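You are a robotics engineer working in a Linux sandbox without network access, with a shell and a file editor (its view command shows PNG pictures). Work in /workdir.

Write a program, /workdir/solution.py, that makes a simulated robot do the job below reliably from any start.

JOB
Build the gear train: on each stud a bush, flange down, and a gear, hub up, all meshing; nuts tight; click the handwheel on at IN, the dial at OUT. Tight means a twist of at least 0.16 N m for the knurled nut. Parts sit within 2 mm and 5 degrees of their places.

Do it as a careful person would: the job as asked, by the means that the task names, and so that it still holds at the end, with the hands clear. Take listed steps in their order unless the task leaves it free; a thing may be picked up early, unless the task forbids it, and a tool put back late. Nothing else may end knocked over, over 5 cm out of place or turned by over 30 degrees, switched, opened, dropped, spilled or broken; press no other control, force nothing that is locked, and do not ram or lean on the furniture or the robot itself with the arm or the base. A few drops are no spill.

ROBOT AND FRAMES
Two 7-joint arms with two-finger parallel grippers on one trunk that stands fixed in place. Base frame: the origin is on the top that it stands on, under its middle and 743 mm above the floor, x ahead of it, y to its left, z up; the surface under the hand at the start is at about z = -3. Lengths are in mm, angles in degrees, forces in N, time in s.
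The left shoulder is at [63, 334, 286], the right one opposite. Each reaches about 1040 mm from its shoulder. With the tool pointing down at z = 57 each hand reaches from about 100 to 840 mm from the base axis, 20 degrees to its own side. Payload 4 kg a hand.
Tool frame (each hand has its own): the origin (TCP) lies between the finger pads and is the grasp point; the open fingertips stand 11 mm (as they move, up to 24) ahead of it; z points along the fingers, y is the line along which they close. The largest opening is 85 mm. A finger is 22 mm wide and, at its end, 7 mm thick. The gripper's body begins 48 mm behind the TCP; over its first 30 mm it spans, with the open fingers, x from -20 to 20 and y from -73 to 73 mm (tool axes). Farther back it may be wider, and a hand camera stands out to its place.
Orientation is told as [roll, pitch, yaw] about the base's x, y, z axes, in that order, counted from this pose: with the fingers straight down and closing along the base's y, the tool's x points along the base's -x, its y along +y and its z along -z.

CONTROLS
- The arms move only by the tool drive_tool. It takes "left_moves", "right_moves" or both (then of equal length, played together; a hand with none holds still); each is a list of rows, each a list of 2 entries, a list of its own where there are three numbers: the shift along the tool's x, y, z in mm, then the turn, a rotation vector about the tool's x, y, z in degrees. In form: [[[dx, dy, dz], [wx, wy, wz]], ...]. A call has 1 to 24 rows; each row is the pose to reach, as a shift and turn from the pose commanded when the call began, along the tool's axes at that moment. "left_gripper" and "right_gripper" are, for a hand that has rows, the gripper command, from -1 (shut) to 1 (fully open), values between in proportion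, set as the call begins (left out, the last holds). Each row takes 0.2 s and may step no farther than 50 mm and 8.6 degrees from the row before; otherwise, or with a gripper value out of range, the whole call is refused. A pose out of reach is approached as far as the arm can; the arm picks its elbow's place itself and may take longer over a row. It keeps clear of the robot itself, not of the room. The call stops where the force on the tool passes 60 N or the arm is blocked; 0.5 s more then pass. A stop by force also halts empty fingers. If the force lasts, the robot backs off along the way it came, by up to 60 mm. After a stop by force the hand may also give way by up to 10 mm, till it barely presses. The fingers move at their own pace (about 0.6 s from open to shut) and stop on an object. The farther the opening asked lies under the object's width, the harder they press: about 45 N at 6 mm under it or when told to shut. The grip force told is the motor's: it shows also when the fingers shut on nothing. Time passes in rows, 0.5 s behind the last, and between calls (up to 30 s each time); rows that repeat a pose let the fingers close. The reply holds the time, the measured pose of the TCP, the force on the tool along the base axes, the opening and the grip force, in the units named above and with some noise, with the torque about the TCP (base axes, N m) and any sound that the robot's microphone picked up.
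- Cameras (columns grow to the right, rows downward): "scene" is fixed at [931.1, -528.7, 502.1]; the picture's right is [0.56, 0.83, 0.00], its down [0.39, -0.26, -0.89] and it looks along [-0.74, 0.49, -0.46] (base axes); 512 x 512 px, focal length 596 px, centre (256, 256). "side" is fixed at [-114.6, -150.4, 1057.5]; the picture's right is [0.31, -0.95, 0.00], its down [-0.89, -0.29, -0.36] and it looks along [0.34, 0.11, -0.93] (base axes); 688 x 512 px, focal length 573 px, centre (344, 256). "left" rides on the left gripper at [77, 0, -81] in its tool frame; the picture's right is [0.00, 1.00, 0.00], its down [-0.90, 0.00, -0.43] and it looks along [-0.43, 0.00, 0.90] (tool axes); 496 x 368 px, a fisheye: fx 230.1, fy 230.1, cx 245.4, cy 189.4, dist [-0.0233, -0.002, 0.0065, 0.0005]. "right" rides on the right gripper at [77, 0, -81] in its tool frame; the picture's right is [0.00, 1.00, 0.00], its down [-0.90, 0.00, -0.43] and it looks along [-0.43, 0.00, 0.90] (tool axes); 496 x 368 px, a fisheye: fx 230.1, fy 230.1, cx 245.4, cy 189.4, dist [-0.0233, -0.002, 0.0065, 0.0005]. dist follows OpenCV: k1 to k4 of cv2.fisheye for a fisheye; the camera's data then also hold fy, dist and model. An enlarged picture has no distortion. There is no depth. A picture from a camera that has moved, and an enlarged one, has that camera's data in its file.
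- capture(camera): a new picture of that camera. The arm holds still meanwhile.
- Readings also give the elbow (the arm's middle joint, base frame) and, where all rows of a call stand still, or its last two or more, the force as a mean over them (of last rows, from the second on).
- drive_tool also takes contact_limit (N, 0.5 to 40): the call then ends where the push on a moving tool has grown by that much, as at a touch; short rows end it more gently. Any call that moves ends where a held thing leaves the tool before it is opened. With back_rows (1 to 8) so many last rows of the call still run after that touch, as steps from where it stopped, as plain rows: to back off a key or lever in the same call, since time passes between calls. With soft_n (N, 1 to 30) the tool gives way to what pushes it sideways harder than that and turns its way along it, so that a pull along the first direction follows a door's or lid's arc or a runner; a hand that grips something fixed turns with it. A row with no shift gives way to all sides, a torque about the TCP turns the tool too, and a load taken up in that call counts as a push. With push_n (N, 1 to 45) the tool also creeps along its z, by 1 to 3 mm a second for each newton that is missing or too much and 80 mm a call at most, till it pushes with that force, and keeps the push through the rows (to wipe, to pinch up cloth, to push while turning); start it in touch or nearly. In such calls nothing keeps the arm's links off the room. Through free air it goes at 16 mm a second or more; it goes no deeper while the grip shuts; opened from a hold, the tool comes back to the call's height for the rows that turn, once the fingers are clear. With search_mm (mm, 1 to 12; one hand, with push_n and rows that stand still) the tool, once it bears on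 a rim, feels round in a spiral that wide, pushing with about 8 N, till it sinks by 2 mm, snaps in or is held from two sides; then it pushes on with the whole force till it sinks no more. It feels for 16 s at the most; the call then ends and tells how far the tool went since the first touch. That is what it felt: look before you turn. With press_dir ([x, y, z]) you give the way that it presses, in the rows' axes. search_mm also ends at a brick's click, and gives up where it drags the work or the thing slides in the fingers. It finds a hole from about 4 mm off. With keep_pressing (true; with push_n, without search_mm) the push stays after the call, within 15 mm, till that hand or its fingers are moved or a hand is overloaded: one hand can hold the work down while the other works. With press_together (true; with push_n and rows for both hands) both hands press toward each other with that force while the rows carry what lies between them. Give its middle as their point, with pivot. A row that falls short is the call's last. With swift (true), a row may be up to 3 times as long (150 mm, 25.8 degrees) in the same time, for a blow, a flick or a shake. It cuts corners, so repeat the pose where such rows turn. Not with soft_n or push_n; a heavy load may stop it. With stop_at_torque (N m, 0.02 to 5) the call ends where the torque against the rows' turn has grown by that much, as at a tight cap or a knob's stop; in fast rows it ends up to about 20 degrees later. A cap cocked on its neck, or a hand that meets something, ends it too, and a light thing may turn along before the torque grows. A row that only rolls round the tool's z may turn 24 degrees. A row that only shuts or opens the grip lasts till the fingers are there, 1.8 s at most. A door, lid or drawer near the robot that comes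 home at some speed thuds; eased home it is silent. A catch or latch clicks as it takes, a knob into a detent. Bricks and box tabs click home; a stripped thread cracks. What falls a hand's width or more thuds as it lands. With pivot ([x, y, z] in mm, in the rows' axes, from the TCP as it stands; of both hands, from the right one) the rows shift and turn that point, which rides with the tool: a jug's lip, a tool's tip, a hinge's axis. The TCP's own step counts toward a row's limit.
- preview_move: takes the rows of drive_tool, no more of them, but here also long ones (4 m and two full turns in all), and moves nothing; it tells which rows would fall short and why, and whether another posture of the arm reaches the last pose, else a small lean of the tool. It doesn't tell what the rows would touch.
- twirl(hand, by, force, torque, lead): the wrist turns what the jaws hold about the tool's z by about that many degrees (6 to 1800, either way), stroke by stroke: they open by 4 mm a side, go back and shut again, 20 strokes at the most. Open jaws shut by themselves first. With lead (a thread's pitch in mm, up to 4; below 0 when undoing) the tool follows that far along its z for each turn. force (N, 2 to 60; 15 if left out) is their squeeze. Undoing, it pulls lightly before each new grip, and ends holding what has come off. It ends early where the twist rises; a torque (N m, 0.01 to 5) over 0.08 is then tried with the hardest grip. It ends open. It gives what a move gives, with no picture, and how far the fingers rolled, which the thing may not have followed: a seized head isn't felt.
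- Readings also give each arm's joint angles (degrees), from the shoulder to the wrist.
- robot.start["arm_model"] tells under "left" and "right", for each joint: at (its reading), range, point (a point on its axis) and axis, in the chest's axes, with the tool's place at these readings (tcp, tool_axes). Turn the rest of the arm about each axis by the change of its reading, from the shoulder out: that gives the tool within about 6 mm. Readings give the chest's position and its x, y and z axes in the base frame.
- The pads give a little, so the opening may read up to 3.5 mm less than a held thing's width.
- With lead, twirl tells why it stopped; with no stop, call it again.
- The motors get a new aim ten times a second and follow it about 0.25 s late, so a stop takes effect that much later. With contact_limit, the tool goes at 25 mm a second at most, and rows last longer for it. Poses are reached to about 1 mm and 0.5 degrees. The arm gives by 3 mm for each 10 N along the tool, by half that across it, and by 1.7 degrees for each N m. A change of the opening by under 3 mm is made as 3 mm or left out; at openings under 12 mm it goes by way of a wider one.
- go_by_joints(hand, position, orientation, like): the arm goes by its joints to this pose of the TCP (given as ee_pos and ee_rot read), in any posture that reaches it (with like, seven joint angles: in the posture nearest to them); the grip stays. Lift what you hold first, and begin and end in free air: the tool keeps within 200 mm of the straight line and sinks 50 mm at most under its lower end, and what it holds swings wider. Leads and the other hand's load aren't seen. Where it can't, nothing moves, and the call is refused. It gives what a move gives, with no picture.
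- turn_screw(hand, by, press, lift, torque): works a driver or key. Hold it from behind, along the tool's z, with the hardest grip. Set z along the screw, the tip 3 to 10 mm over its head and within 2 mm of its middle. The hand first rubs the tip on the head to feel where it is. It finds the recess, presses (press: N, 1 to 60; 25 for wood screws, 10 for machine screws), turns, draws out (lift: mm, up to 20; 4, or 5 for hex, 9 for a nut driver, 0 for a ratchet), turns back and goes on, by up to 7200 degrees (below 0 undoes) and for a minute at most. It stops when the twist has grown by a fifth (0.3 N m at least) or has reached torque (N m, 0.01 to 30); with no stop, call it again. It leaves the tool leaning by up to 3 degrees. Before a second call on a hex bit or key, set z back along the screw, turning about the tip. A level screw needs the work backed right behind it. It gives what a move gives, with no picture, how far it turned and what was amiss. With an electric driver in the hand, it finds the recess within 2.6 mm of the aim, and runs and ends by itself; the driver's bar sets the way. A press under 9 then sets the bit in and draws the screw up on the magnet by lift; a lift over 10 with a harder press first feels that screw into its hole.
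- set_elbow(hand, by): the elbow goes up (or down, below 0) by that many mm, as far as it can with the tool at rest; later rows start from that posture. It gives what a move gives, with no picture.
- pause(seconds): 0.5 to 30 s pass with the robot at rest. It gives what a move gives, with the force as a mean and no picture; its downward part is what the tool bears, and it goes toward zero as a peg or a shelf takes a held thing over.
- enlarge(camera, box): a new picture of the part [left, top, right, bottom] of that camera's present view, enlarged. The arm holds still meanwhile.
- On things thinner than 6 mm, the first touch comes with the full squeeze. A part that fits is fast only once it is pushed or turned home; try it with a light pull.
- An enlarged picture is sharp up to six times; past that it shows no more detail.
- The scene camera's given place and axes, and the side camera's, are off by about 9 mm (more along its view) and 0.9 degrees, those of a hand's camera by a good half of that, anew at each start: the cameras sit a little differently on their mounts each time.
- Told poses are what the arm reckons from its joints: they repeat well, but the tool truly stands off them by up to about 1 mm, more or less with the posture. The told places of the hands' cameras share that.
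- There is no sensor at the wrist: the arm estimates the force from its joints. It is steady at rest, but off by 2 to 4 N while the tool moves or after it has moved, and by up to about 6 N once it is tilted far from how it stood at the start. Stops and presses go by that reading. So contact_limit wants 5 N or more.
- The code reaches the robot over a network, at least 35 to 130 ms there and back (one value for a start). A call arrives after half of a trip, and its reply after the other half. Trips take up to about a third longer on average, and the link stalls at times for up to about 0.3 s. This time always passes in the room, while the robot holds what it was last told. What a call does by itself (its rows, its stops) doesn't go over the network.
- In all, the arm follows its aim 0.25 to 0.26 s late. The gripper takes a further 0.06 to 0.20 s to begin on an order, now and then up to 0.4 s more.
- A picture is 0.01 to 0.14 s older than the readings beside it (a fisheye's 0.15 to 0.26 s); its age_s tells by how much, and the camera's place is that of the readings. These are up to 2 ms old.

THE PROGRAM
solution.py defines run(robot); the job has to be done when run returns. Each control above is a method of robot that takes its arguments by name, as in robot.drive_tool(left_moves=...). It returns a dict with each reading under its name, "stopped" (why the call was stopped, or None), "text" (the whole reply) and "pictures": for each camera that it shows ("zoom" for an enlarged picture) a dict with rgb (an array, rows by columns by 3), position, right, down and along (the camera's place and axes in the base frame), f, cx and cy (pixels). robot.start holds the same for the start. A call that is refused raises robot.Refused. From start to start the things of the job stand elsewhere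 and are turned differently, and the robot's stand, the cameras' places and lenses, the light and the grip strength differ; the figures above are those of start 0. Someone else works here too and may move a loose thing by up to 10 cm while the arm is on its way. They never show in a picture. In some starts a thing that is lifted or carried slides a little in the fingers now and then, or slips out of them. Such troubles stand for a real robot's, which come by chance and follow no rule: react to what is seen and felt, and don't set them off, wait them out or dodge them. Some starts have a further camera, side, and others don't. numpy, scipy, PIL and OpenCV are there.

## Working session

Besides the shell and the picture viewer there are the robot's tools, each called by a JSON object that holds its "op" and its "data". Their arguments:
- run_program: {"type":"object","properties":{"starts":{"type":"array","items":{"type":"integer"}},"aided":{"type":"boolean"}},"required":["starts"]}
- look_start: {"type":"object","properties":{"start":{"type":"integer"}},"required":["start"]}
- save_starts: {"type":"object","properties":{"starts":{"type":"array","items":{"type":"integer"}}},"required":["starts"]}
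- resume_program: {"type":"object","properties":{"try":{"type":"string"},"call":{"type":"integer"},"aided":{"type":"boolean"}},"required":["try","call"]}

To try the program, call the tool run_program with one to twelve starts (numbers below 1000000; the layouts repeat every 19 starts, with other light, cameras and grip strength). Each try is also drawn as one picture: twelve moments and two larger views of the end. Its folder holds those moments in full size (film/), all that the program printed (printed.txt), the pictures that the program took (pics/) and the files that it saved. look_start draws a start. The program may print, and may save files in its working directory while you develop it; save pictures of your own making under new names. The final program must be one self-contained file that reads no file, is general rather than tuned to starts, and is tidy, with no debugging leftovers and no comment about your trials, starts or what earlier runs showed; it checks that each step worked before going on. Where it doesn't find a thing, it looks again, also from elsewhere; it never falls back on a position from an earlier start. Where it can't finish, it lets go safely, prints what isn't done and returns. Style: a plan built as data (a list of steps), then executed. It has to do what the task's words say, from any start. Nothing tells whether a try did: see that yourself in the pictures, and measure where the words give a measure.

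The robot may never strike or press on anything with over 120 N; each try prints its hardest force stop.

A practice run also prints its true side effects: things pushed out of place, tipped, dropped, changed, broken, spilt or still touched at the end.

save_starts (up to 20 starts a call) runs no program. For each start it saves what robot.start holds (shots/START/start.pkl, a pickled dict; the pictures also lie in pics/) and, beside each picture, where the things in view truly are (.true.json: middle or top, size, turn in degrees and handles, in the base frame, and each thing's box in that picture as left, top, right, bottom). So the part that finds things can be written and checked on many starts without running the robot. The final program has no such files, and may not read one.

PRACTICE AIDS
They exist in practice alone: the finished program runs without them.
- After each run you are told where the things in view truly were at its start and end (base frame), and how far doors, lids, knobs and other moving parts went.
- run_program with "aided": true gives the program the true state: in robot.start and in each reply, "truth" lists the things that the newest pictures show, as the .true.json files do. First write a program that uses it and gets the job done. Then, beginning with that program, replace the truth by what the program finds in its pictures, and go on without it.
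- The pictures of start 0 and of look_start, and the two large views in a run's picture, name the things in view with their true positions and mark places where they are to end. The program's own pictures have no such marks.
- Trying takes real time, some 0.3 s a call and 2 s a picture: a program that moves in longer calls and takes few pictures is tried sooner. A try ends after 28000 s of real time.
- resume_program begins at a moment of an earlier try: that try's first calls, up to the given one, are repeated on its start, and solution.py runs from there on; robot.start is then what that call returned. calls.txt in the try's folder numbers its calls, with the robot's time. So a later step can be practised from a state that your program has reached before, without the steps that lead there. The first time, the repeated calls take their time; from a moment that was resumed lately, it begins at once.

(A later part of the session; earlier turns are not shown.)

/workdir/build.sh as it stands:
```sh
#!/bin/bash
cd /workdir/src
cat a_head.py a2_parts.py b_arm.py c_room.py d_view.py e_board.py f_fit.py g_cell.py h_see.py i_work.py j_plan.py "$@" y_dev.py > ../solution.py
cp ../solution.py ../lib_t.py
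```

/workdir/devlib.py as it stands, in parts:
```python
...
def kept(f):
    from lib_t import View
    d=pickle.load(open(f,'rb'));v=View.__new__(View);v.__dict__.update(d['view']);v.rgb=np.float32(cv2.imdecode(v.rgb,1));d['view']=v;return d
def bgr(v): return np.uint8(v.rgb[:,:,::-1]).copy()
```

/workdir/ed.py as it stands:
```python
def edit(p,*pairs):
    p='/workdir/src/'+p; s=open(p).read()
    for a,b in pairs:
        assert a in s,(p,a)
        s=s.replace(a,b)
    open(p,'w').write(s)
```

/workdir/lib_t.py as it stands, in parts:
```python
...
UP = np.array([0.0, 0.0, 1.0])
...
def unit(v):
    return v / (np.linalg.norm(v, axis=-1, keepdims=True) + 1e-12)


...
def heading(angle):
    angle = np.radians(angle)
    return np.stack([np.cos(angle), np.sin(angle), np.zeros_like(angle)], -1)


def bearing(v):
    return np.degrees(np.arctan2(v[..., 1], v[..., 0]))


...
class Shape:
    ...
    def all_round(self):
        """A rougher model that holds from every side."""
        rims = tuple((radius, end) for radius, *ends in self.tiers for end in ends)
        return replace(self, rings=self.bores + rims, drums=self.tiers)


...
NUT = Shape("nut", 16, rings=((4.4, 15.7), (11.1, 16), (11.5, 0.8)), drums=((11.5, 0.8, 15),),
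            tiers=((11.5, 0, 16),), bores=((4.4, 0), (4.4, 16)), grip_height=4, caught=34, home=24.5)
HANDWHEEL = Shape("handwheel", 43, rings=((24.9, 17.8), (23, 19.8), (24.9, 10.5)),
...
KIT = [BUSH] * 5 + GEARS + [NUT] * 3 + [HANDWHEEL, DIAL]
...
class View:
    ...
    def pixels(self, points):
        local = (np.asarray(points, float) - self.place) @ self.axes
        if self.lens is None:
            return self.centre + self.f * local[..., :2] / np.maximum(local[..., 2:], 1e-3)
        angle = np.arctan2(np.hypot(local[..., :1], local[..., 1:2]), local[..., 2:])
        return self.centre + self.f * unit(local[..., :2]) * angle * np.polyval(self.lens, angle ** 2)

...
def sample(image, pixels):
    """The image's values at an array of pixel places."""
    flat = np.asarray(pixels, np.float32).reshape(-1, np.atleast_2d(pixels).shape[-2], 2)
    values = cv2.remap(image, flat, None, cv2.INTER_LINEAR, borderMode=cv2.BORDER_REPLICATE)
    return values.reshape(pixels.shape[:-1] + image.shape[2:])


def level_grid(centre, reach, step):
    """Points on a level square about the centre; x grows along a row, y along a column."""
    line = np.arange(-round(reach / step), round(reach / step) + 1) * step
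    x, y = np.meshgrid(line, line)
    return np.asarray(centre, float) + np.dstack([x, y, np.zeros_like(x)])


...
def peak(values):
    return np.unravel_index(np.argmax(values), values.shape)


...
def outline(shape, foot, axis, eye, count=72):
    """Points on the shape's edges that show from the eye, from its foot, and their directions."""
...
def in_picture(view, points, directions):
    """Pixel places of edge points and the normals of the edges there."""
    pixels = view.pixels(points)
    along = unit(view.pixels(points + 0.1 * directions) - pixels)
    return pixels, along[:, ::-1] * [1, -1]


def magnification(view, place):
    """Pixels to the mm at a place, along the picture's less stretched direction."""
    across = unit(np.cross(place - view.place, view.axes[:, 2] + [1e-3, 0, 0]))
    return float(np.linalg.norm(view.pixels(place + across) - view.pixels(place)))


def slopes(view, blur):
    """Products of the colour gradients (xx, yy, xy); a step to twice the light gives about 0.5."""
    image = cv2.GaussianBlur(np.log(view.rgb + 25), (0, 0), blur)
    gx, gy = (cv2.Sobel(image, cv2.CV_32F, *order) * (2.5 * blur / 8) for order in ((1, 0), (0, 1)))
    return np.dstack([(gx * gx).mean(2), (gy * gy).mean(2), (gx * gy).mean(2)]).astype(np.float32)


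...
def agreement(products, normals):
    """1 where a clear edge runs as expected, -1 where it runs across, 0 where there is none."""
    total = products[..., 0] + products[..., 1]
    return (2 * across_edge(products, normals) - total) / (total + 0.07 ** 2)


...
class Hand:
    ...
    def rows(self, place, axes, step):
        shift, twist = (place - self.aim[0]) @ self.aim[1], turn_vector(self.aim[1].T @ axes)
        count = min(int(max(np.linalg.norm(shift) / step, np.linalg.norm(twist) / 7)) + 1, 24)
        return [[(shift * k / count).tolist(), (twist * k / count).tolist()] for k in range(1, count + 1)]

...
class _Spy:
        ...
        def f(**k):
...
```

```bash
cd /workdir && ./build.sh; for s in 3 7 10 18 4 8; do echo "== $s"; grep -E "tumbled|tumble trouble|put aside|TROUBLE|take.*lean [1-9]" runs/017_start$s/log.txt | cut -c1-260; done; ls runs/017_start*/round0* | wc -l
```

```text
== 3
[207 220s] TROUBLE bush on stud 2 the bush is not in the fingers any more
[212 225s] TROUBLE bush on stud 2 the bush is not where it was
[308 358s] take smallest gear right [ 132.54 -393.91   -4.8 ] lean 45.0 406.76
[318 369s] TROUBLE gear in mesh on stud 1 the smallest gear is not in the fingers any more
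[369 430s] take smallest gear right [ 141.15 -403.26   -4.8 ] lean 45.0 237.94
[387 458s] put aside 0.14 [440.45   0.03  -4.69] 0.03 [('rain gear', ([-16.04,   0.08,  32.21]), 1, -27.0)]
[470 554s] tumble trouble no clear way to the dial
[470 554s] TROUBLE tumble dial no clear way to the dial
[470 554s] tumble trouble no clear way to the dial
[470 554s] tumble trouble no clear way to the handwheel
[470 554s] TROUBLE tumble handwheel no clear way to the handwheel
[470 554s] tumble trouble no clear way to the handwheel
[474 563s] take largest gear right [178.08 280.11  -4.8 ] lean 70.0 128.03
[493 594s] put aside 99 [440.03  -0.07  29.85] 0.99 [('rain gear', ([20.31, -0.45, 50.9 ]), 116, -77.0)]
[499 603s] tumbled {'name': 'largest train gear', 'centre': [427.0, 12.0, 7.0], 'size': [67.0, 67.0, 21.0], 'yaw': -74.0, 'tilt': 180, 'foot_top_z': [-3.0, 18.0]}
[521 656s] take small gear left [-40.29  97.25  -4.8 ] lean 70.0 136.24
[538 694s] put aside 99 [ 380.09 -100.03   19.1 ] 1.07 [('rain gear', ([10.38, -0.28, 41.84]), 115, -101.0)]
[544 702s] tumbled {'name': 'small train gear', 'centre': [373.0, -104.0, 12.0], 'size': [43.0, 43.0, 21.0], 'yaw': -111.0, 'tilt': 132, 'foot_top_z': [-18.0, 41.0]}
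[583 792s] take bush right [151.75 399.63  -4.8 ] lean 60.0 67.64
[586 795s] tumble trouble the bush is not where it was
[586 795s] TROUBLE tumble bush the bush is not where it was
== 7
[164 197s] TROUBLE bush on stud 1 the bush is not where it was
[377 489s] tumble trouble no clear way to the dial
[377 489s] TROUBLE tumble dial no clear way to the dial
[377 489s] tumble trouble no clear way to the dial
[377 489s] tumble trouble no clear way to the handwheel
[377 489s] TROUBLE tumble handwheel no clear way to the handwheel
[377 489s] tumble trouble no clear way to the handwheel
[381 497s] take largest gear right [404.05 524.73  -2.91] lean 70.0 121.41
[399 527s] put aside 99 [420.2   20.56  31.15] 0.36 [('rain gear', ([20.56, -0.48, 50.82]), 115, -166.0)]
[405 536s] tumbled {'name': 'largest train gear', 'centre': [407.0, 29.0, 9.0], 'size': [67.0, 67.0, 21.0], 'yaw': 172.0, 'tilt': 175, 'foot_top_z': [-6.0, 23.0]}
[439 619s] take small gear right [-56.43 324.85  -2.91] lean 70.0 133.66
[466 674s] put aside 99 [ 420.58 -119.92   19.66] -0.27 []
[472 683s] tumbled {'name': 'small train gear', 'centre': [-57.0, 325.0, 8.0], 'size': [43.0, 43.0, 21.0], 'yaw': -117.0, 'tilt': 0, 'foot_top_z': [-3.0, 18.0]}
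[498 740s] take bush left [  61.05 -165.59   -2.91] lean 60.0 65.27
[515 766s] put aside 99 [439.85 -60.29   9.29] 1.8 []
[521 774s] tumbled {'name': 'gear bush', 'centre': [154.0, 130.0, 34.0], 'size': [21.0, 21.0, 25.0], 'yaw': 123.0, 'tilt': 0, 'foot_top_z': [21.0, 46.0]}
[546 830s] take nut left [351.38 -57.48  -2.9 ] lean 60.0 81.52
[562 858s] put aside 99 [440.12 -60.21  28.27] 19.65 []
[562 858s] tumble trouble something is in the way under the nut
[562 858s] TROUBLE tumble nut something is in the way under the nut
[567 867s] put aside 99 [420.27 -80.78  17.38] 8.75 []
[573 875s] tumbled {'name': 'knurled nut', 'centre': [351.0, -58.0, 5.0], 'size': [23.0, 23.0, 16.0], 'yaw': -19.0, 'tilt': 0, 'foot_top_z': [-3.0, 13.0]}
[592 914s] take bush left [108.83 404.39  -2.91] lean 60.0 79.92
[614 952s] tumbled {'name': 'gear bush', 'centre': [154.0, 130.0, 34.0], 'size': [21.0, 21.0, 25.0], 'yaw': 123.0, 'tilt': 0, 'foot_top_z': [21.0, 46.0]}
[635 989s] take nut right [404.02 281.87  -2.91] lean 60.0 73.51
[649 1009s] tumble trouble the nut is not in the fingers any more
[660 1038s] take medium gear left [ 264.46 -137.3    -2.91] lean 60.0 66.52
[670 1050s] tumble trouble the medium gear is not in the fingers any more
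== 10
[346 440s] tumble trouble no clear way to the dial
[346 440s] TROUBLE tumble dial no clear way to the dial
[346 440s] tumble trouble no clear way to the dial
[346 440s] tumble trouble no clear way to the handwheel
[346 440s] TROUBLE tumble handwheel no clear way to the handwheel
[346 440s] tumble trouble no clear way to the handwheel
[350 448s] take largest gear left [634.52 523.39  -6.3 ] lean 70.0 125.37
[368 479s] put aside 99 [459.85  -0.47  27.44] 0.06 [('rain gear', ([21.41,  0.64, 53.65]), 117, -23.0)]
[374 488s] tumbled {'name': 'largest train gear', 'centre': [449.0, -16.0, 4.0], 'size': [67.0, 67.0, 21.0], 'yaw': -6.0, 'tilt': 180, 'foot_top_z': [-6.0, 15.0]}
[403 596s] take small gear right [365.7  416.51  -6.3 ] lean 70.0 125.62
[420 627s] put aside 99 [560.3    0.07  17.26] 0.73 [('rain gear', ([10.7 , -1.46, 44.78]), 116, -36.0)]
[426 636s] tumbled {'name': 'small train gear', 'centre': [558.0, -8.0, 9.0], 'size': [43.0, 43.0, 21.0], 'yaw': -48.0, 'tilt': 132, 'foot_top_z': [-21.0, 39.0]}
[446 690s] take bush left [543.77 302.2   -6.3 ] lean 60.0 63.47
[463 717s] put aside 99 [479.97  79.86   6.11] 2.0 [('gear bush', ([-1.67, -0.31, 31.72]), 90, 149.0)]
[469 725s] tumbled {'name': 'gear bush', 'centre': [493.0, 88.0, 2.0], 'size': [21.0, 21.0, 25.0], 'yaw': -8.0, 'tilt': 99, 'foot_top_z': [-14.0, 19.0]}
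[492 778s] take nut right [405.6  -75.81  -6.3 ] lean 60.0 93.94
[509 809s] put aside 99 [ 460.23 -139.77    6.55] 1.33 [('urled nut', ([-0.58,  0.39, 35.9 ]), 87, 42.0)]
[515 817s] tumbled {'name': 'knurled nut', 'centre': [455.0, -134.0, 5.0], 'size': [23.0, 23.0, 16.0], 'yaw': 45.0, 'tilt': 90, 'foot_top_z': [-12.0, 21.0]}
[542 864s] take bush left [540.89 364.35  -6.3 ] lean 60.0 63.44
[562 895s] tumbled {'name': 'gear bush', 'centre': [328.0, 166.0, 26.0], 'size': [21.0, 21.0, 25.0], 'yaw': 103.0, 'tilt': 99, 'foot_top_z': [12.0, 41.0]}
[588 959s] take nut right [ 387.84 -122.5    -6.3 ] lean 60.0 83.16
[608 988s] tumbled {'name': 'knurled nut', 'centre': [300.0, 255.0, 5.0], 'size': [23.0, 23.0, 16.0], 'yaw': 31.0, 'tilt': 90, 'foot_top_z': [-11.0, 21.0]}
[630 1038s] take medium gear left [221.93 251.27  -6.3 ] lean 60.0 76.44
[651 1069s] tumbled {'name': 'medium train gear', 'centre': [322.0, 142.0, 28.0], 'size': [51.0, 51.0, 21.0], 'yaw': -161.0, 'tilt': 0, 'foot_top_z': [18.0, 39.0]}
== 18
[333 405s] tumble trouble no clear way to the dial
[333 405s] TROUBLE tumble dial no clear way to the dial
[333 405s] tumble trouble no clear way to the dial
[333 405s] tumble trouble no clear way to the handwheel
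[333 405s] TROUBLE tumble handwheel no clear way to the handwheel
[333 405s] tumble trouble no clear way to the handwheel
[339 417s] take largest gear right [232.   321.26  -9.17] lean 70.0 126.87
[357 444s] put aside 99 [460.09  79.91  25.45] 0.94 [('rain gear', ([22.46,  0.01, 55.64]), 115, -92.0)]
[363 452s] tumbled {'name': 'largest train gear', 'centre': [451.0, 90.0, 2.0], 'size': [67.0, 67.0, 21.0], 'yaw': -80.0, 'tilt': 175, 'foot_top_z': [-12.0, 17.0]}
[394 533s] take small gear left [ 24.05 131.17  -9.17] lean 70.0 135.86
[416 575s] put aside 99 [359.98  19.53  12.98] -0.68 []
[422 583s] tumbled {'name': 'small train gear', 'centre': [25.0, 131.0, 1.0], 'size': [43.0, 43.0, 21.0], 'yaw': 120.0, 'tilt': 0, 'foot_top_z': [-9.0, 12.0]}
[450 632s] take bush right [405.07 394.25  -9.17] lean 60.0 74.77
[466 655s] put aside 99 [360.71  -0.74  35.21] 33.97 []
[466 655s] tumble trouble something is in the way under the bush
[466 655s] TROUBLE tumble bush something is in the way under the bush
[471 663s] put aside 99 [360.2   -0.16  35.67] 34.42 []
[471 663s] tumble trouble something is in the way under the bush
[476 670s] put aside 99 [360.53  -0.66  35.37] 34.12 []
[476 670s] tumble trouble something is in the way under the bush
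[476 670s] TROUBLE tumble nut something is in the way under the bush
[481 678s] put aside 99 [360.5   -0.45  35.52] 34.26 []
[481 678s] tumble trouble something is in the way under the bush
[490 692s] tumbled {'name': 'gear bush', 'centre': [211.0, 32.0, 27.0], 'size': [21.0, 21.0, 25.0], 'yaw': -36.0, 'tilt': 0, 'foot_top_z': [15.0, 39.0]}
[521 763s] take nut left [405.39 161.74  -9.17] lean 60.0 75.5
[540 789s] tumbled {'name': 'knurled nut', 'centre': [406.0, 162.0, -1.0], 'size': [23.0, 23.0, 16.0], 'yaw': -50.0, 'tilt': 0, 'foot_top_z': [-9.0, 7.0]}
[568 861s] take medium gear right [445.7  -32.13  -9.17] lean 60.0 61.95
[590 897s] tumbled {'name': 'medium train gear', 'centre': [446.0, -32.0, 1.0], 'size': [51.0, 51.0, 21.0], 'yaw': -146.0, 'tilt': 0, 'foot_top_z': [-9.0, 12.0]}
== 4
[252 313s] put aside 0.1 [ 400.22 -180.48   -2.17] 0.01 [('rain gear', ([ 8.19,  0.26, 35.07]), 0, -49.0)]
[339 413s] tumble trouble no clear way to the dial
[339 413s] TROUBLE tumble dial no clear way to the dial
[339 413s] tumble trouble no clear way to the dial
[339 413s] tumble trouble no clear way to the handwheel
[339 413s] TROUBLE tumble handwheel no clear way to the handwheel
[339 413s] tumble trouble no clear way to the handwheel
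[344 424s] take largest gear left [312.47 244.92  -2.25] lean 70.0 136.03
[364 459s] put aside 99 [ 400.23 -199.65   31.95] 0.52 [('rain gear', ([20.1 , -0.17, 53.39]), 115, 129.0)]
[370 467s] tumbled {'name': 'largest train gear', 'centre': [381.0, -193.0, 8.0], 'size': [67.0, 67.0, 21.0], 'yaw': 137.0, 'tilt': 180, 'foot_top_z': [-2.0, 19.0]}
[393 527s] take small gear right [196.57  10.15  -2.25] lean 70.0 129.81
[409 560s] put aside 99 [ 519.88 -120.19   20.96] 0.38 [('rain gear', ([ 7.71, -0.6 , 41.62]), 115, -104.0)]
[415 568s] tumbled {'name': 'small train gear', 'centre': [519.0, -129.0, 13.0], 'size': [43.0, 43.0, 21.0], 'yaw': -93.0, 'tilt': 132, 'foot_top_z': [-14.0, 39.0]}
[433 604s] take bush left [104.72 -71.21  -2.25] lean 60.0 71.66
[452 638s] put aside 99 [ 359.68 -100.29    9.8 ] 1.64 [('gear bush', ([-0.99,  0.35, 33.17]), 90, 105.0)]
[458 647s] tumbled {'name': 'gear bush', 'centre': [346.0, -104.0, 6.0], 'size': [21.0, 21.0, 25.0], 'yaw': 102.0, 'tilt': 99, 'foot_top_z': [-8.0, 21.0]}
[478 684s] take nut left [ 432.4  -105.39   -2.25] lean 60.0 99.24
[494 712s] put aside 99 [ 439.69 -100.94   10.57] 1.32 [('urled nut', ([ 0.16, -0.06, 34.81]), 90, -105.0)]
[500 721s] tumbled {'name': 'knurled nut', 'centre': [431.0, -102.0, 9.0], 'size': [23.0, 23.0, 16.0], 'yaw': -105.0, 'tilt': 90, 'foot_top_z': [-5.0, 24.0]}
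[519 758s] take bush right [750.83 235.21  -2.25] lean 60.0 60.15
[540 788s] tumbled {'name': 'gear bush', 'centre': [438.0, 3.0, 31.0], 'size': [21.0, 21.0, 25.0], 'yaw': -146.0, 'tilt': 99, 'foot_top_z': [14.0, 47.0]}
[564 848s] take nut right [441.46 195.86  -2.25] lean 60.0 81.76
[585 880s] tumbled {'name': 'knurled nut', 'centre': [405.0, -78.0, 9.0], 'size': [23.0, 23.0, 16.0], 'yaw': -7.0, 'tilt': 90, 'foot_top_z': [-6.0, 24.0]}
[612 944s] take medium gear right [531.84 215.37  -2.25] lean 60.0 62.29
[632 975s] tumbled {'name': 'medium train gear', 'centre': [545.0, -95.0, 8.0], 'size': [51.0, 51.0, 21.0], 'yaw': -138.0, 'tilt': 0, 'foot_top_z': [-2.0, 19.0]}
== 8
[373 451s] tumble trouble no clear way to the dial
[373 451s] TROUBLE tumble dial no clear way to the dial
[373 451s] tumble trouble no clear way to the dial
[373 451s] tumble trouble no clear way to the handwheel
[373 451s] TROUBLE tumble handwheel no clear way to the handwheel
[373 451s] tumble trouble no clear way to the handwheel
[377 456s] take largest gear right [  17.59 -149.64   -4.71] lean 70.0 121.03
[384 465s] tumble trouble the fingers did not get hold of the largest gear
[384 465s] TROUBLE tumble largest gear the fingers did not get hold of the largest gear
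26
```

```bash
cd /workdir && cat t_show.py mont.py; cat > t_round.py <<'E'
from devlib import *
import glob,sys,re
def sets():
    out=[]
    for d in sorted(glob.glob('runs/017_start*')):
        F=sorted(glob.glob(d+'/round*'),key=lambda f:(f[-8:],f))
        out+=[F[i:i+4] for i in range(0,len(F),4)]
    return out
if __name__=='__main__':
    S=sets(); rows=[]
    for i,F in enumerate(S):
        D=[kept(f) for f in F]; print(i,F[0][5:],D[0]['name'],D[0]['t']['centre'],D[0]['t']['tilt'],D[0]['view'].rgb.shape,[int(np.degrees(np.arcsin(-d['view'].axes[2,2]))) for d in D])
        if i<12: rows.append(np.hstack([cv2.resize(bgr(d['view']),(200,200),interpolation=cv2.INTER_AREA) for d in D]))
    cv2.imwrite('v/m.png',np.hstack([np.vstack(rows[:6]),np.vstack(rows[6:12])]))
E
python t_round.py
```

```text
from devlib import *
import glob,sys
size=int(sys.argv[2]) if len(sys.argv)>2 else 250
fs=sorted(glob.glob(sys.argv[1]))
if len(sys.argv)>4: fs=eval('fs['+sys.argv[4]+']')
ims=[]
for f in fs:
    im=bgr(kept(f)['view']);im=cv2.resize(im,(size,size*im.shape[0]//im.shape[1]),interpolation=cv2.INTER_AREA)
    cv2.putText(im,f.split('_')[-1][:-4],(3,14),0,.5,(0,255,255),1);ims.append(im)
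mont(ims,int(sys.argv[3]) if len(sys.argv)>3 else 6)
import sys,pickle,cv2,numpy as np
def load(f):
    if f.endswith('.pkl'): return pickle.load(open(f,'rb'))['pic']['rgb'][:,:,::-1]
    return cv2.imread(f)
def mont(ims,cols,out='v/m.png'):
    H=max(i.shape[0] for i in ims);W=max(i.shape[1] for i in ims)
    rows=(len(ims)+cols-1)//cols
    M=np.zeros((rows*H,cols*W,3),np.uint8)
    for k,i in enumerate(ims):
        if i.ndim==2: i=np.dstack([i]*3)
        M[k//cols*H:k//cols*H+i.shape[0],k%cols*W:k%cols*W+i.shape[1]]=i
    cv2.imwrite(out,M)
if __name__=='__main__':
    mont([load(f) for f in sys.argv[2:]],int(sys.argv[1]))
0 017_start10/round0_0396.pkl largest gear [449.0, -16.0, 4.0] 180 (496, 496, 3) [38, 38, 39, 53]
1 017_start10/round0_0438.pkl small gear [558.0, -8.0, 9.0] 132 (496, 496, 3) [38, 39, 38, 39]
2 017_start10/round0_0487.pkl bush [493.0, 88.0, 2.0] 99 (496, 496, 3) [38, 39, 39, 54]
3 017_start10/round0_0531.pkl nut [455.0, -134.0, 5.0] 90 (496, 496, 3) [39, 38, 39, 54]
4 017_start10/round0_0582.pkl bush [328.0, 166.0, 26.0] 99 (496, 496, 3) [39, 39, 38, 39]
5 017_start10/round0_0626.pkl nut [300.0, 255.0, 5.0] 90 (496, 496, 3) [39, 38, 38, 38]
6 017_start10/round0_0679.pkl medium gear [322.0, 142.0, 28.0] 0 (496, 496, 3) [39, 38, 38, 39]
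7 017_start18/round0_0391.pkl largest gear [451.0, 90.0, 2.0] 175 (496, 496, 3) [39, 38, 39, 54]
8 017_start18/round0_0444.pkl small gear [25.0, 131.0, 1.0] 0 (496, 496, 3) [38, 39, 53, 54]
9 017_start18/round0_0517.pkl bush [211.0, 32.0, 27.0] 0 (496, 496, 3) [39, 39, 39, 39]
10 017_start18/round0_0565.pkl nut [406.0, 162.0, -1.0] 0 (496, 496, 3) [38, 38, 39, 39]
11 017_start18/round0_0623.pkl medium gear [446.0, -32.0, 1.0] 0 (496, 496, 3) [39, 38, 39, 39]
12 017_start3/round0_0518.pkl largest gear [427.0, 12.0, 7.0] 180 (496, 496, 3) [39, 39, 39, 54]
13 017_start3/round0_0571.pkl small gear [373.0, -104.0, 12.0] 132 (496, 496, 3) [39, 39, 39, 39]
14 017_start4/round0_0384.pkl largest gear [381.0, -193.0, 8.0] 180 (496, 496, 3) [39, 39, 39, 39]
15 017_start4/round0_0429.pkl small gear [519.0, -129.0, 13.0] 132 (496, 496, 3) [39, 39, 39, 39]
16 017_start4/round0_0471.pkl bush [346.0, -104.0, 6.0] 99 (496, 496, 3) [39, 39, 39, 39]
17 017_start4/round0_0516.pkl nut [431.0, -102.0, 9.0] 90 (496, 496, 3) [39, 39, 39, 54]
18 017_start4/round0_0556.pkl bush [438.0, 3.0, 31.0] 99 (496, 496, 3) [39, 39, 39, 39]
19 017_start4/round0_0607.pkl nut [405.0, -78.0, 9.0] 90 (496, 496, 3) [39, 39, 39, 39]
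20 017_start4/round0_0655.pkl medium gear [545.0, -95.0, 8.0] 0 (496, 496, 3) [39, 39, 39, 39]
21 017_start7/round0_0433.pkl largest gear [407.0, 29.0, 9.0] 175 (496, 496, 3) [39, 39, 39, 54]
22 017_start7/round0_0492.pkl small gear [-57.0, 325.0, 8.0] 0 (496, 496, 3) [39, 39, 39, 39]
23 017_start7/round0_0540.pkl bush [154.0, 130.0, 34.0] 0 (496, 496, 3) [39, 39, 39, 39]
24 017_start7/round0_0589.pkl nut [351.0, -58.0, 5.0] 0 (496, 496, 3) [39, 39, 39, 39]
25 017_start7/round0_0629.pkl bush [154.0, 130.0, 34.0] 0 (496, 496, 3) [39, 39, 39, 39]
```

View /workdir/v/m.png

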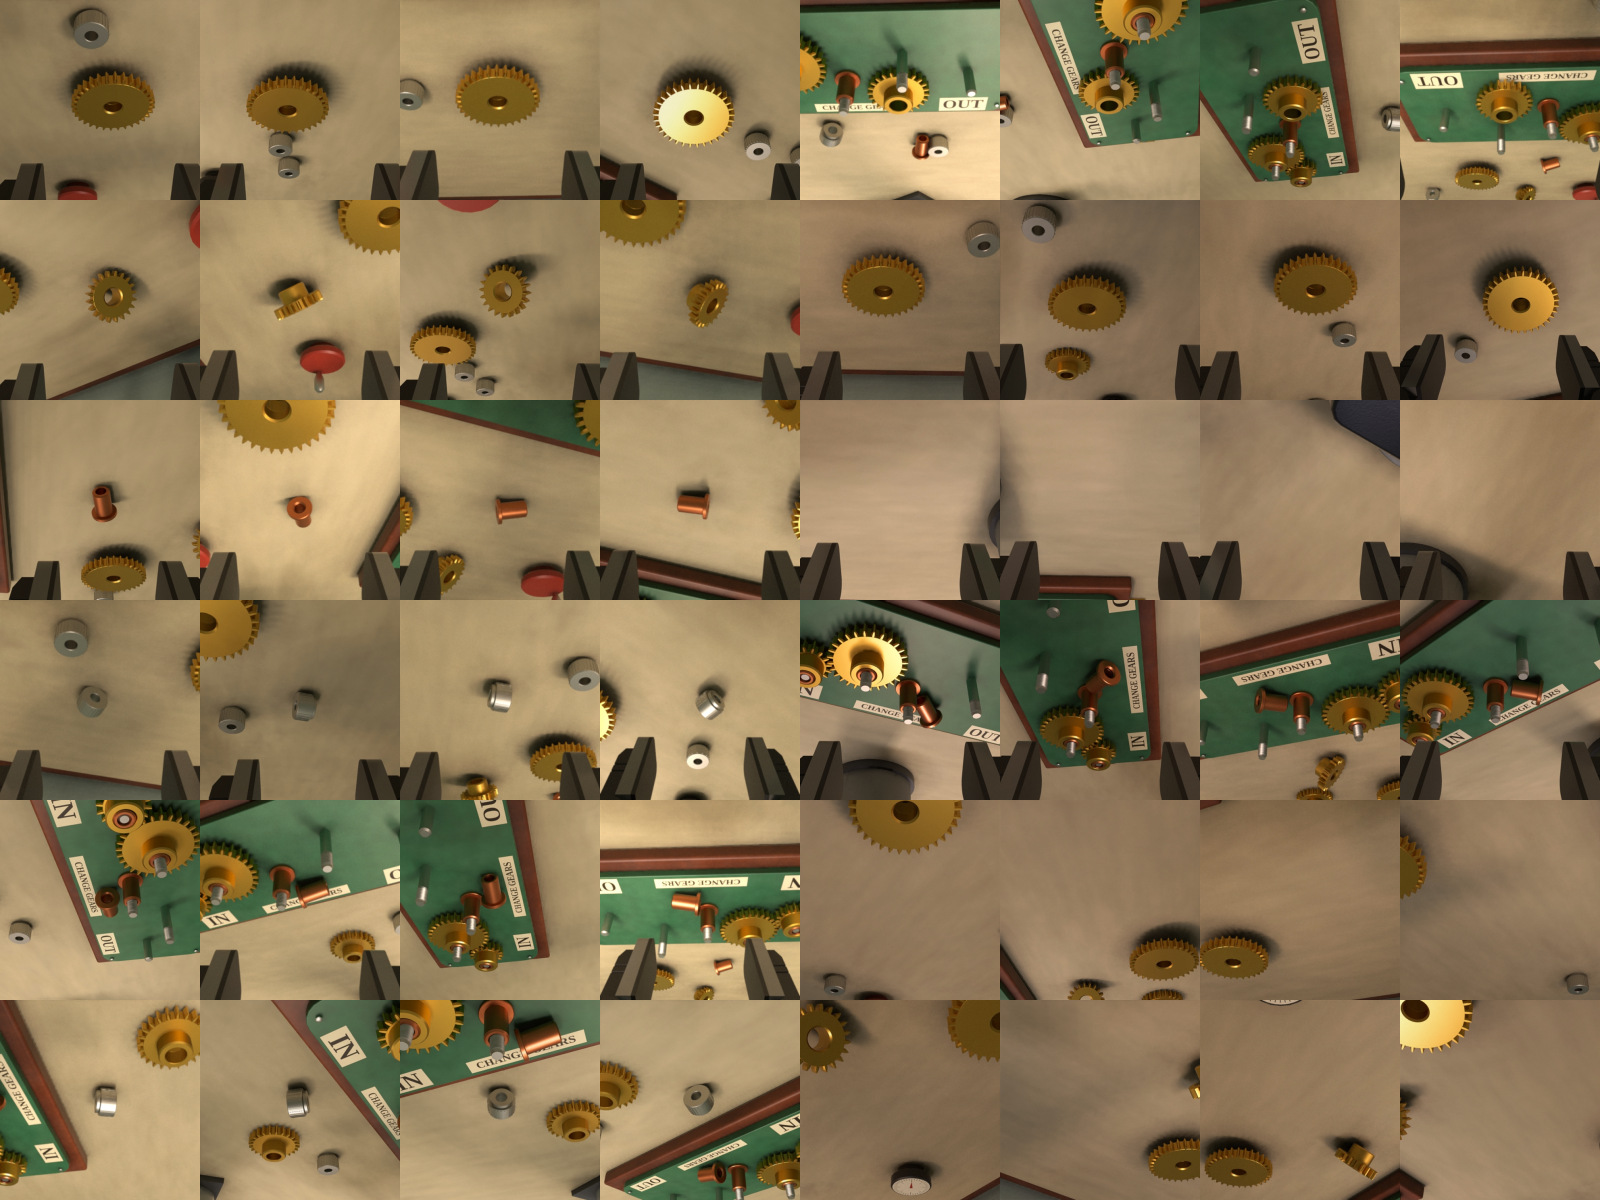

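```bash
cd /workdir && cat > t2.py <<'E'
from t_round import *
S=sets(); rows=[]
for i in (3,5,17,19):
    D=[kept(f) for f in S[i]]; r=[]
    for d in D:
        u,v=d['view'].pixels(np.array(d['t']['centre'])).astype(int)
        r.append(cv2.resize(bgr(d['view'])[v-55:v+55,u-55:u+55],(300,300),interpolation=cv2.INTER_CUBIC))
    rows.append(np.hstack(r))
cv2.imwrite('v/m.png',np.vstack(rows))
E
python t2.py
```

```text
(no output)
```

View /workdir/v/m.png

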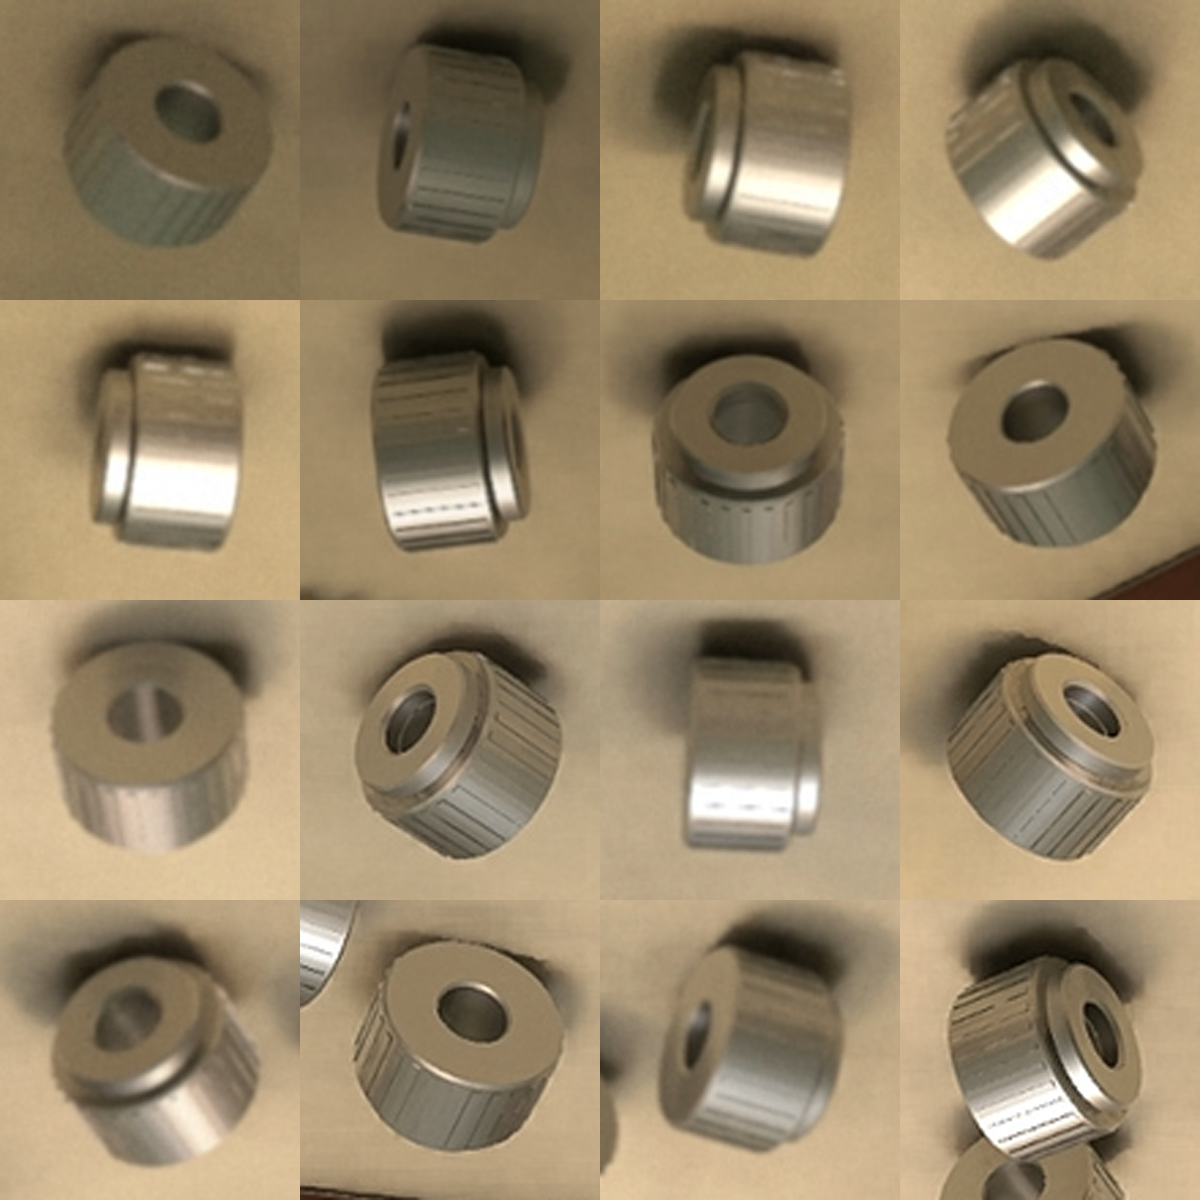

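```bash
cd /workdir && cat >> src/f_fit.py <<'E'

def best_lie(views, shape, middles, axes, step):
    """The best score over several views of a shape with one of these middles and axes; and these."""
    place, half = middles.mean((0, 1)), shape.tiers[-1][2] / 2
    size = int(1.3 * np.hypot(shape.radius, half) / step) + 2
    charts = []
    for view in views:
        cell = step * magnification(view, place)
        spots = (view.pixels(middles) - view.pixels(place)) / cell
        reach = int(np.abs(spots).max()) + size
        grid = level_grid(np.r_[view.pixels(place), 0], reach * cell, cell)[..., :2]
        products = sample(np.pad(slopes(view, max(0.7 * cell, 1))[1:-1, 1:-1], ((1, 1), (1, 1), (0, 0))), grid)
        edges = [np.float32(agreement(products, normal)) for normal in heading(np.array([0, 45]))]
        charts.append((view, cell, edges, np.float32(spots + reach)))

    def scores(axis):
        for view, cell, edges, spots in charts:
            points, directions = outline(shape, place - half * axis, axis, view.place, 36)
            pixels, normals = in_picture(view, place - half * axis + points, directions)
            u, v = np.rint((pixels - view.pixels(place)) / cell).astype(int).clip(-size, size).T + size
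            kernel = np.zeros((2 * size + 1, 2 * size + 1, 3), np.float32)
            np.add.at(kernel, (v, u), heading(2 * bearing(normals)) / len(points) / len(views))
            yield sample(sum(cv2.filter2D(edges[i], -1, kernel[..., i]) for i in range(2)), spots)

    totals = ((sum(scores(axis)), axis) for axis in axes)
    return [(float(total.max()), middles[peak(total)], axis) for total, axis in totals]


def block(centre, reach, rise, step):
    """Points that fill an upright square block, layer by layer."""
    heights = np.arange(-round(rise / step), round(rise / step) + 1) * step
    return level_grid(centre, reach, step).reshape(-1, 3) + heights[:, None, None] * UP


def fit_anyhow(views, shape, place, reach, rng):
    """Fits a shape that may lie in any way near a place. Returns score, middle and axis."""
    shape, step = shape.all_round(), max(shape.radius / 12, 1.3)
    ups = np.linspace(1, -1, 300)[:, None]
    axes = heading(137.5 * np.arange(300)) * np.sqrt(1 - ups ** 2) + ups * UP
    lies = sorted(best_lie(views, shape, block(place, reach, 18, step), axes, step), key=lambda lie: -lie[0])
    first = lies[0]
    out = []
    for _, middle, axis in [first, next(l for l in lies if l[2] @ first[2] < 0.5)]:
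        for spread in (0.1, 0.05, 0.025):
            fine = 1.2 if shape.teeth else 0.6
            score, middle, axis = max(best_lie(views, shape, block(middle, 4, 4, fine), unit(axis + rng.normal(0, spread, (20, 3))), fine), key=lambda lie: lie[0])
        out.append((score, middle, axis))
    return first, out

E
python - <<'E'
from ed import edit
edit('a2_parts.py',("tiers=((11.5, 0, 16),), bores","tiers=((9.6, 0, 3.3), (11.4, 3.3, 16)), bores"))
E
./build.sh; cat > t3.py <<'E'
from t_round import *
from lib_t import *
import time
S=sets(); rng=np.random.default_rng(0)
N={s.name:s for s in KIT}
for i in [0,1,2,3,4,5,6,7,12,13,14,15,16,17,18,19,20,21,23]:
    D=[kept(f) for f in S[i]]; V=[d['view'] for d in D]; t=D[0]['t']; sh=N[D[0]['name']]; t0=time.time()
    first,out=fit_anyhow(V,sh,D[0]['place'],22,rng)
    f=lambda l:f"{l[0]:.2f} {l[1]-t['centre']} {np.degrees(np.arccos(l[2][2])):.0f}"
    print(i,sh.name,t['tilt'],'|',f(first),'|',*[f(o)+' |' for o in out],round(time.time()-t0,1))
E
python t3.py
```

```text
0 largest gear 180 | 0.71 [ 1.11 -0.23 -2.74] 180 | 0.55 [-1.29 -0.23 -1.54] 174 | 0.41 [-0.44 -0.23 -2.39] 2 | 3.4
1 small gear 132 | 0.38 [-0.68  1.48  0.29] 131 | 0.43 [-0.68  1.48  0.29] 130 | 0.32 [ 1.07  3.23 -0.26] 42 | 3.4
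2 bush 99 | 0.59 [-0.57  0.9   0.89] 105 | 0.62 [0.03 0.9  0.29] 100 | 0.37 [0.13 1.5  0.89] 81 | 4.0
3 nut 90 | 0.35 [ 0.76  0.31 -4.01] 20 | 0.31 [ 0.16  0.31 -2.81] 19 | 0.45 [-0.54  1.01 -0.11] 87 | 3.6
4 bush 99 | 0.48 [-0.4  -1.06 -1.44] 96 | 0.62 [-0.4  -0.46  0.36] 99 | 0.39 [-0.4  -0.46  0.86] 81 | 4.1
5 nut 90 | 0.40 [-0.33  1.09  1.05] 85 | 0.53 [0.27 0.49 0.45] 88 | 0.35 [-1.63  2.39 -8.15] 20 | 3.6
6 medium gear 0 | 0.58 [-0.1   0.18 -1.38] 0 | 0.60 [-0.1   0.18 -0.18] 3 | 0.32 [  1.1   -0.71 -14.77] 171 | 3.4
7 largest gear 175 | 0.76 [ 0.17 -1.14 -3.42] 180 | 0.55 [-1.03 -2.34 -2.22] 173 | 0.38 [ 0.17 -1.14 -3.42] 5 | 3.3
12 largest gear 180 | 0.69 [-1.97 -1.3  -3.38] 180 | 0.48 [-0.77 -0.1  -2.18] 175 | 0.39 [-0.77 -0.95 -3.03] 5 | 3.3
13 small gear 132 | 0.43 [ 0.1   1.17 -0.51] 137 | 0.46 [ 1.3  -1.23 -2.91] 130 | 0.32 [-0.   -2.43  0.14] 49 | 3.2
14 largest gear 180 | 0.73 [ 0.07 -1.79 -0.38] 180 | 0.57 [ 0.07 -0.59 -1.58] 177 | 0.44 [ 0.07 -0.24 -1.58] 3 | 3.3
15 small gear 132 | 0.40 [-2.3   1.45 -2.61] 135 | 0.41 [ 0.1  -0.95 -0.21] 132 | 0.34 [ -0.     7.25 -14.86] 53 | 3.2
16 bush 99 | 0.61 [ 0.94 -0.34  0.56] 97 | 0.69 [ 0.34  0.26 -0.04] 101 | 0.38 [-0.26  0.26  0.46] 79 | 3.7
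17 nut 90 | 0.39 [ -2.11   1.91 -10.08] 43 | 0.31 [-3.31  2.51 -8.28] 43 | 0.52 [ 0.59 -0.69  0.32] 93 | 3.5
18 bush 99 | 0.48 [-0.3   0.01 -0.38] 95 | 0.61 [-0.3   0.01 -0.38] 100 | 0.32 [0.9  0.01 0.32] 80 | 3.7
19 nut 90 | 0.50 [-0.95  0.06  0.7 ] 94 | 0.65 [-0.35  0.06  0.7 ] 92 | 0.33 [-1.65  1.36 -4.6 ] 18 | 3.5
20 medium gear 0 | 0.63 [-0.4   0.12 -0.9 ] 0 | 0.65 [-0.4   0.12 -0.9 ] 3 | 0.40 [  0.8    0.69 -17.  ] 177 | 3.2
21 largest gear 175 | 0.75 [ 0.28 -2.13 -3.4 ] 173 | 0.54 [ 0.28 -2.13 -3.4 ] 178 | 0.40 [ 0.28 -2.13 -3.4 ] 0 | 3.3
23 bush 0 | 0.44 [-0.76  0.32 -2.32] 0 | 0.50 [-0.76  0.32 -1.72] 1 | 0.28 [ -9.86   2.22 -19.12] 132 | 3.9
```

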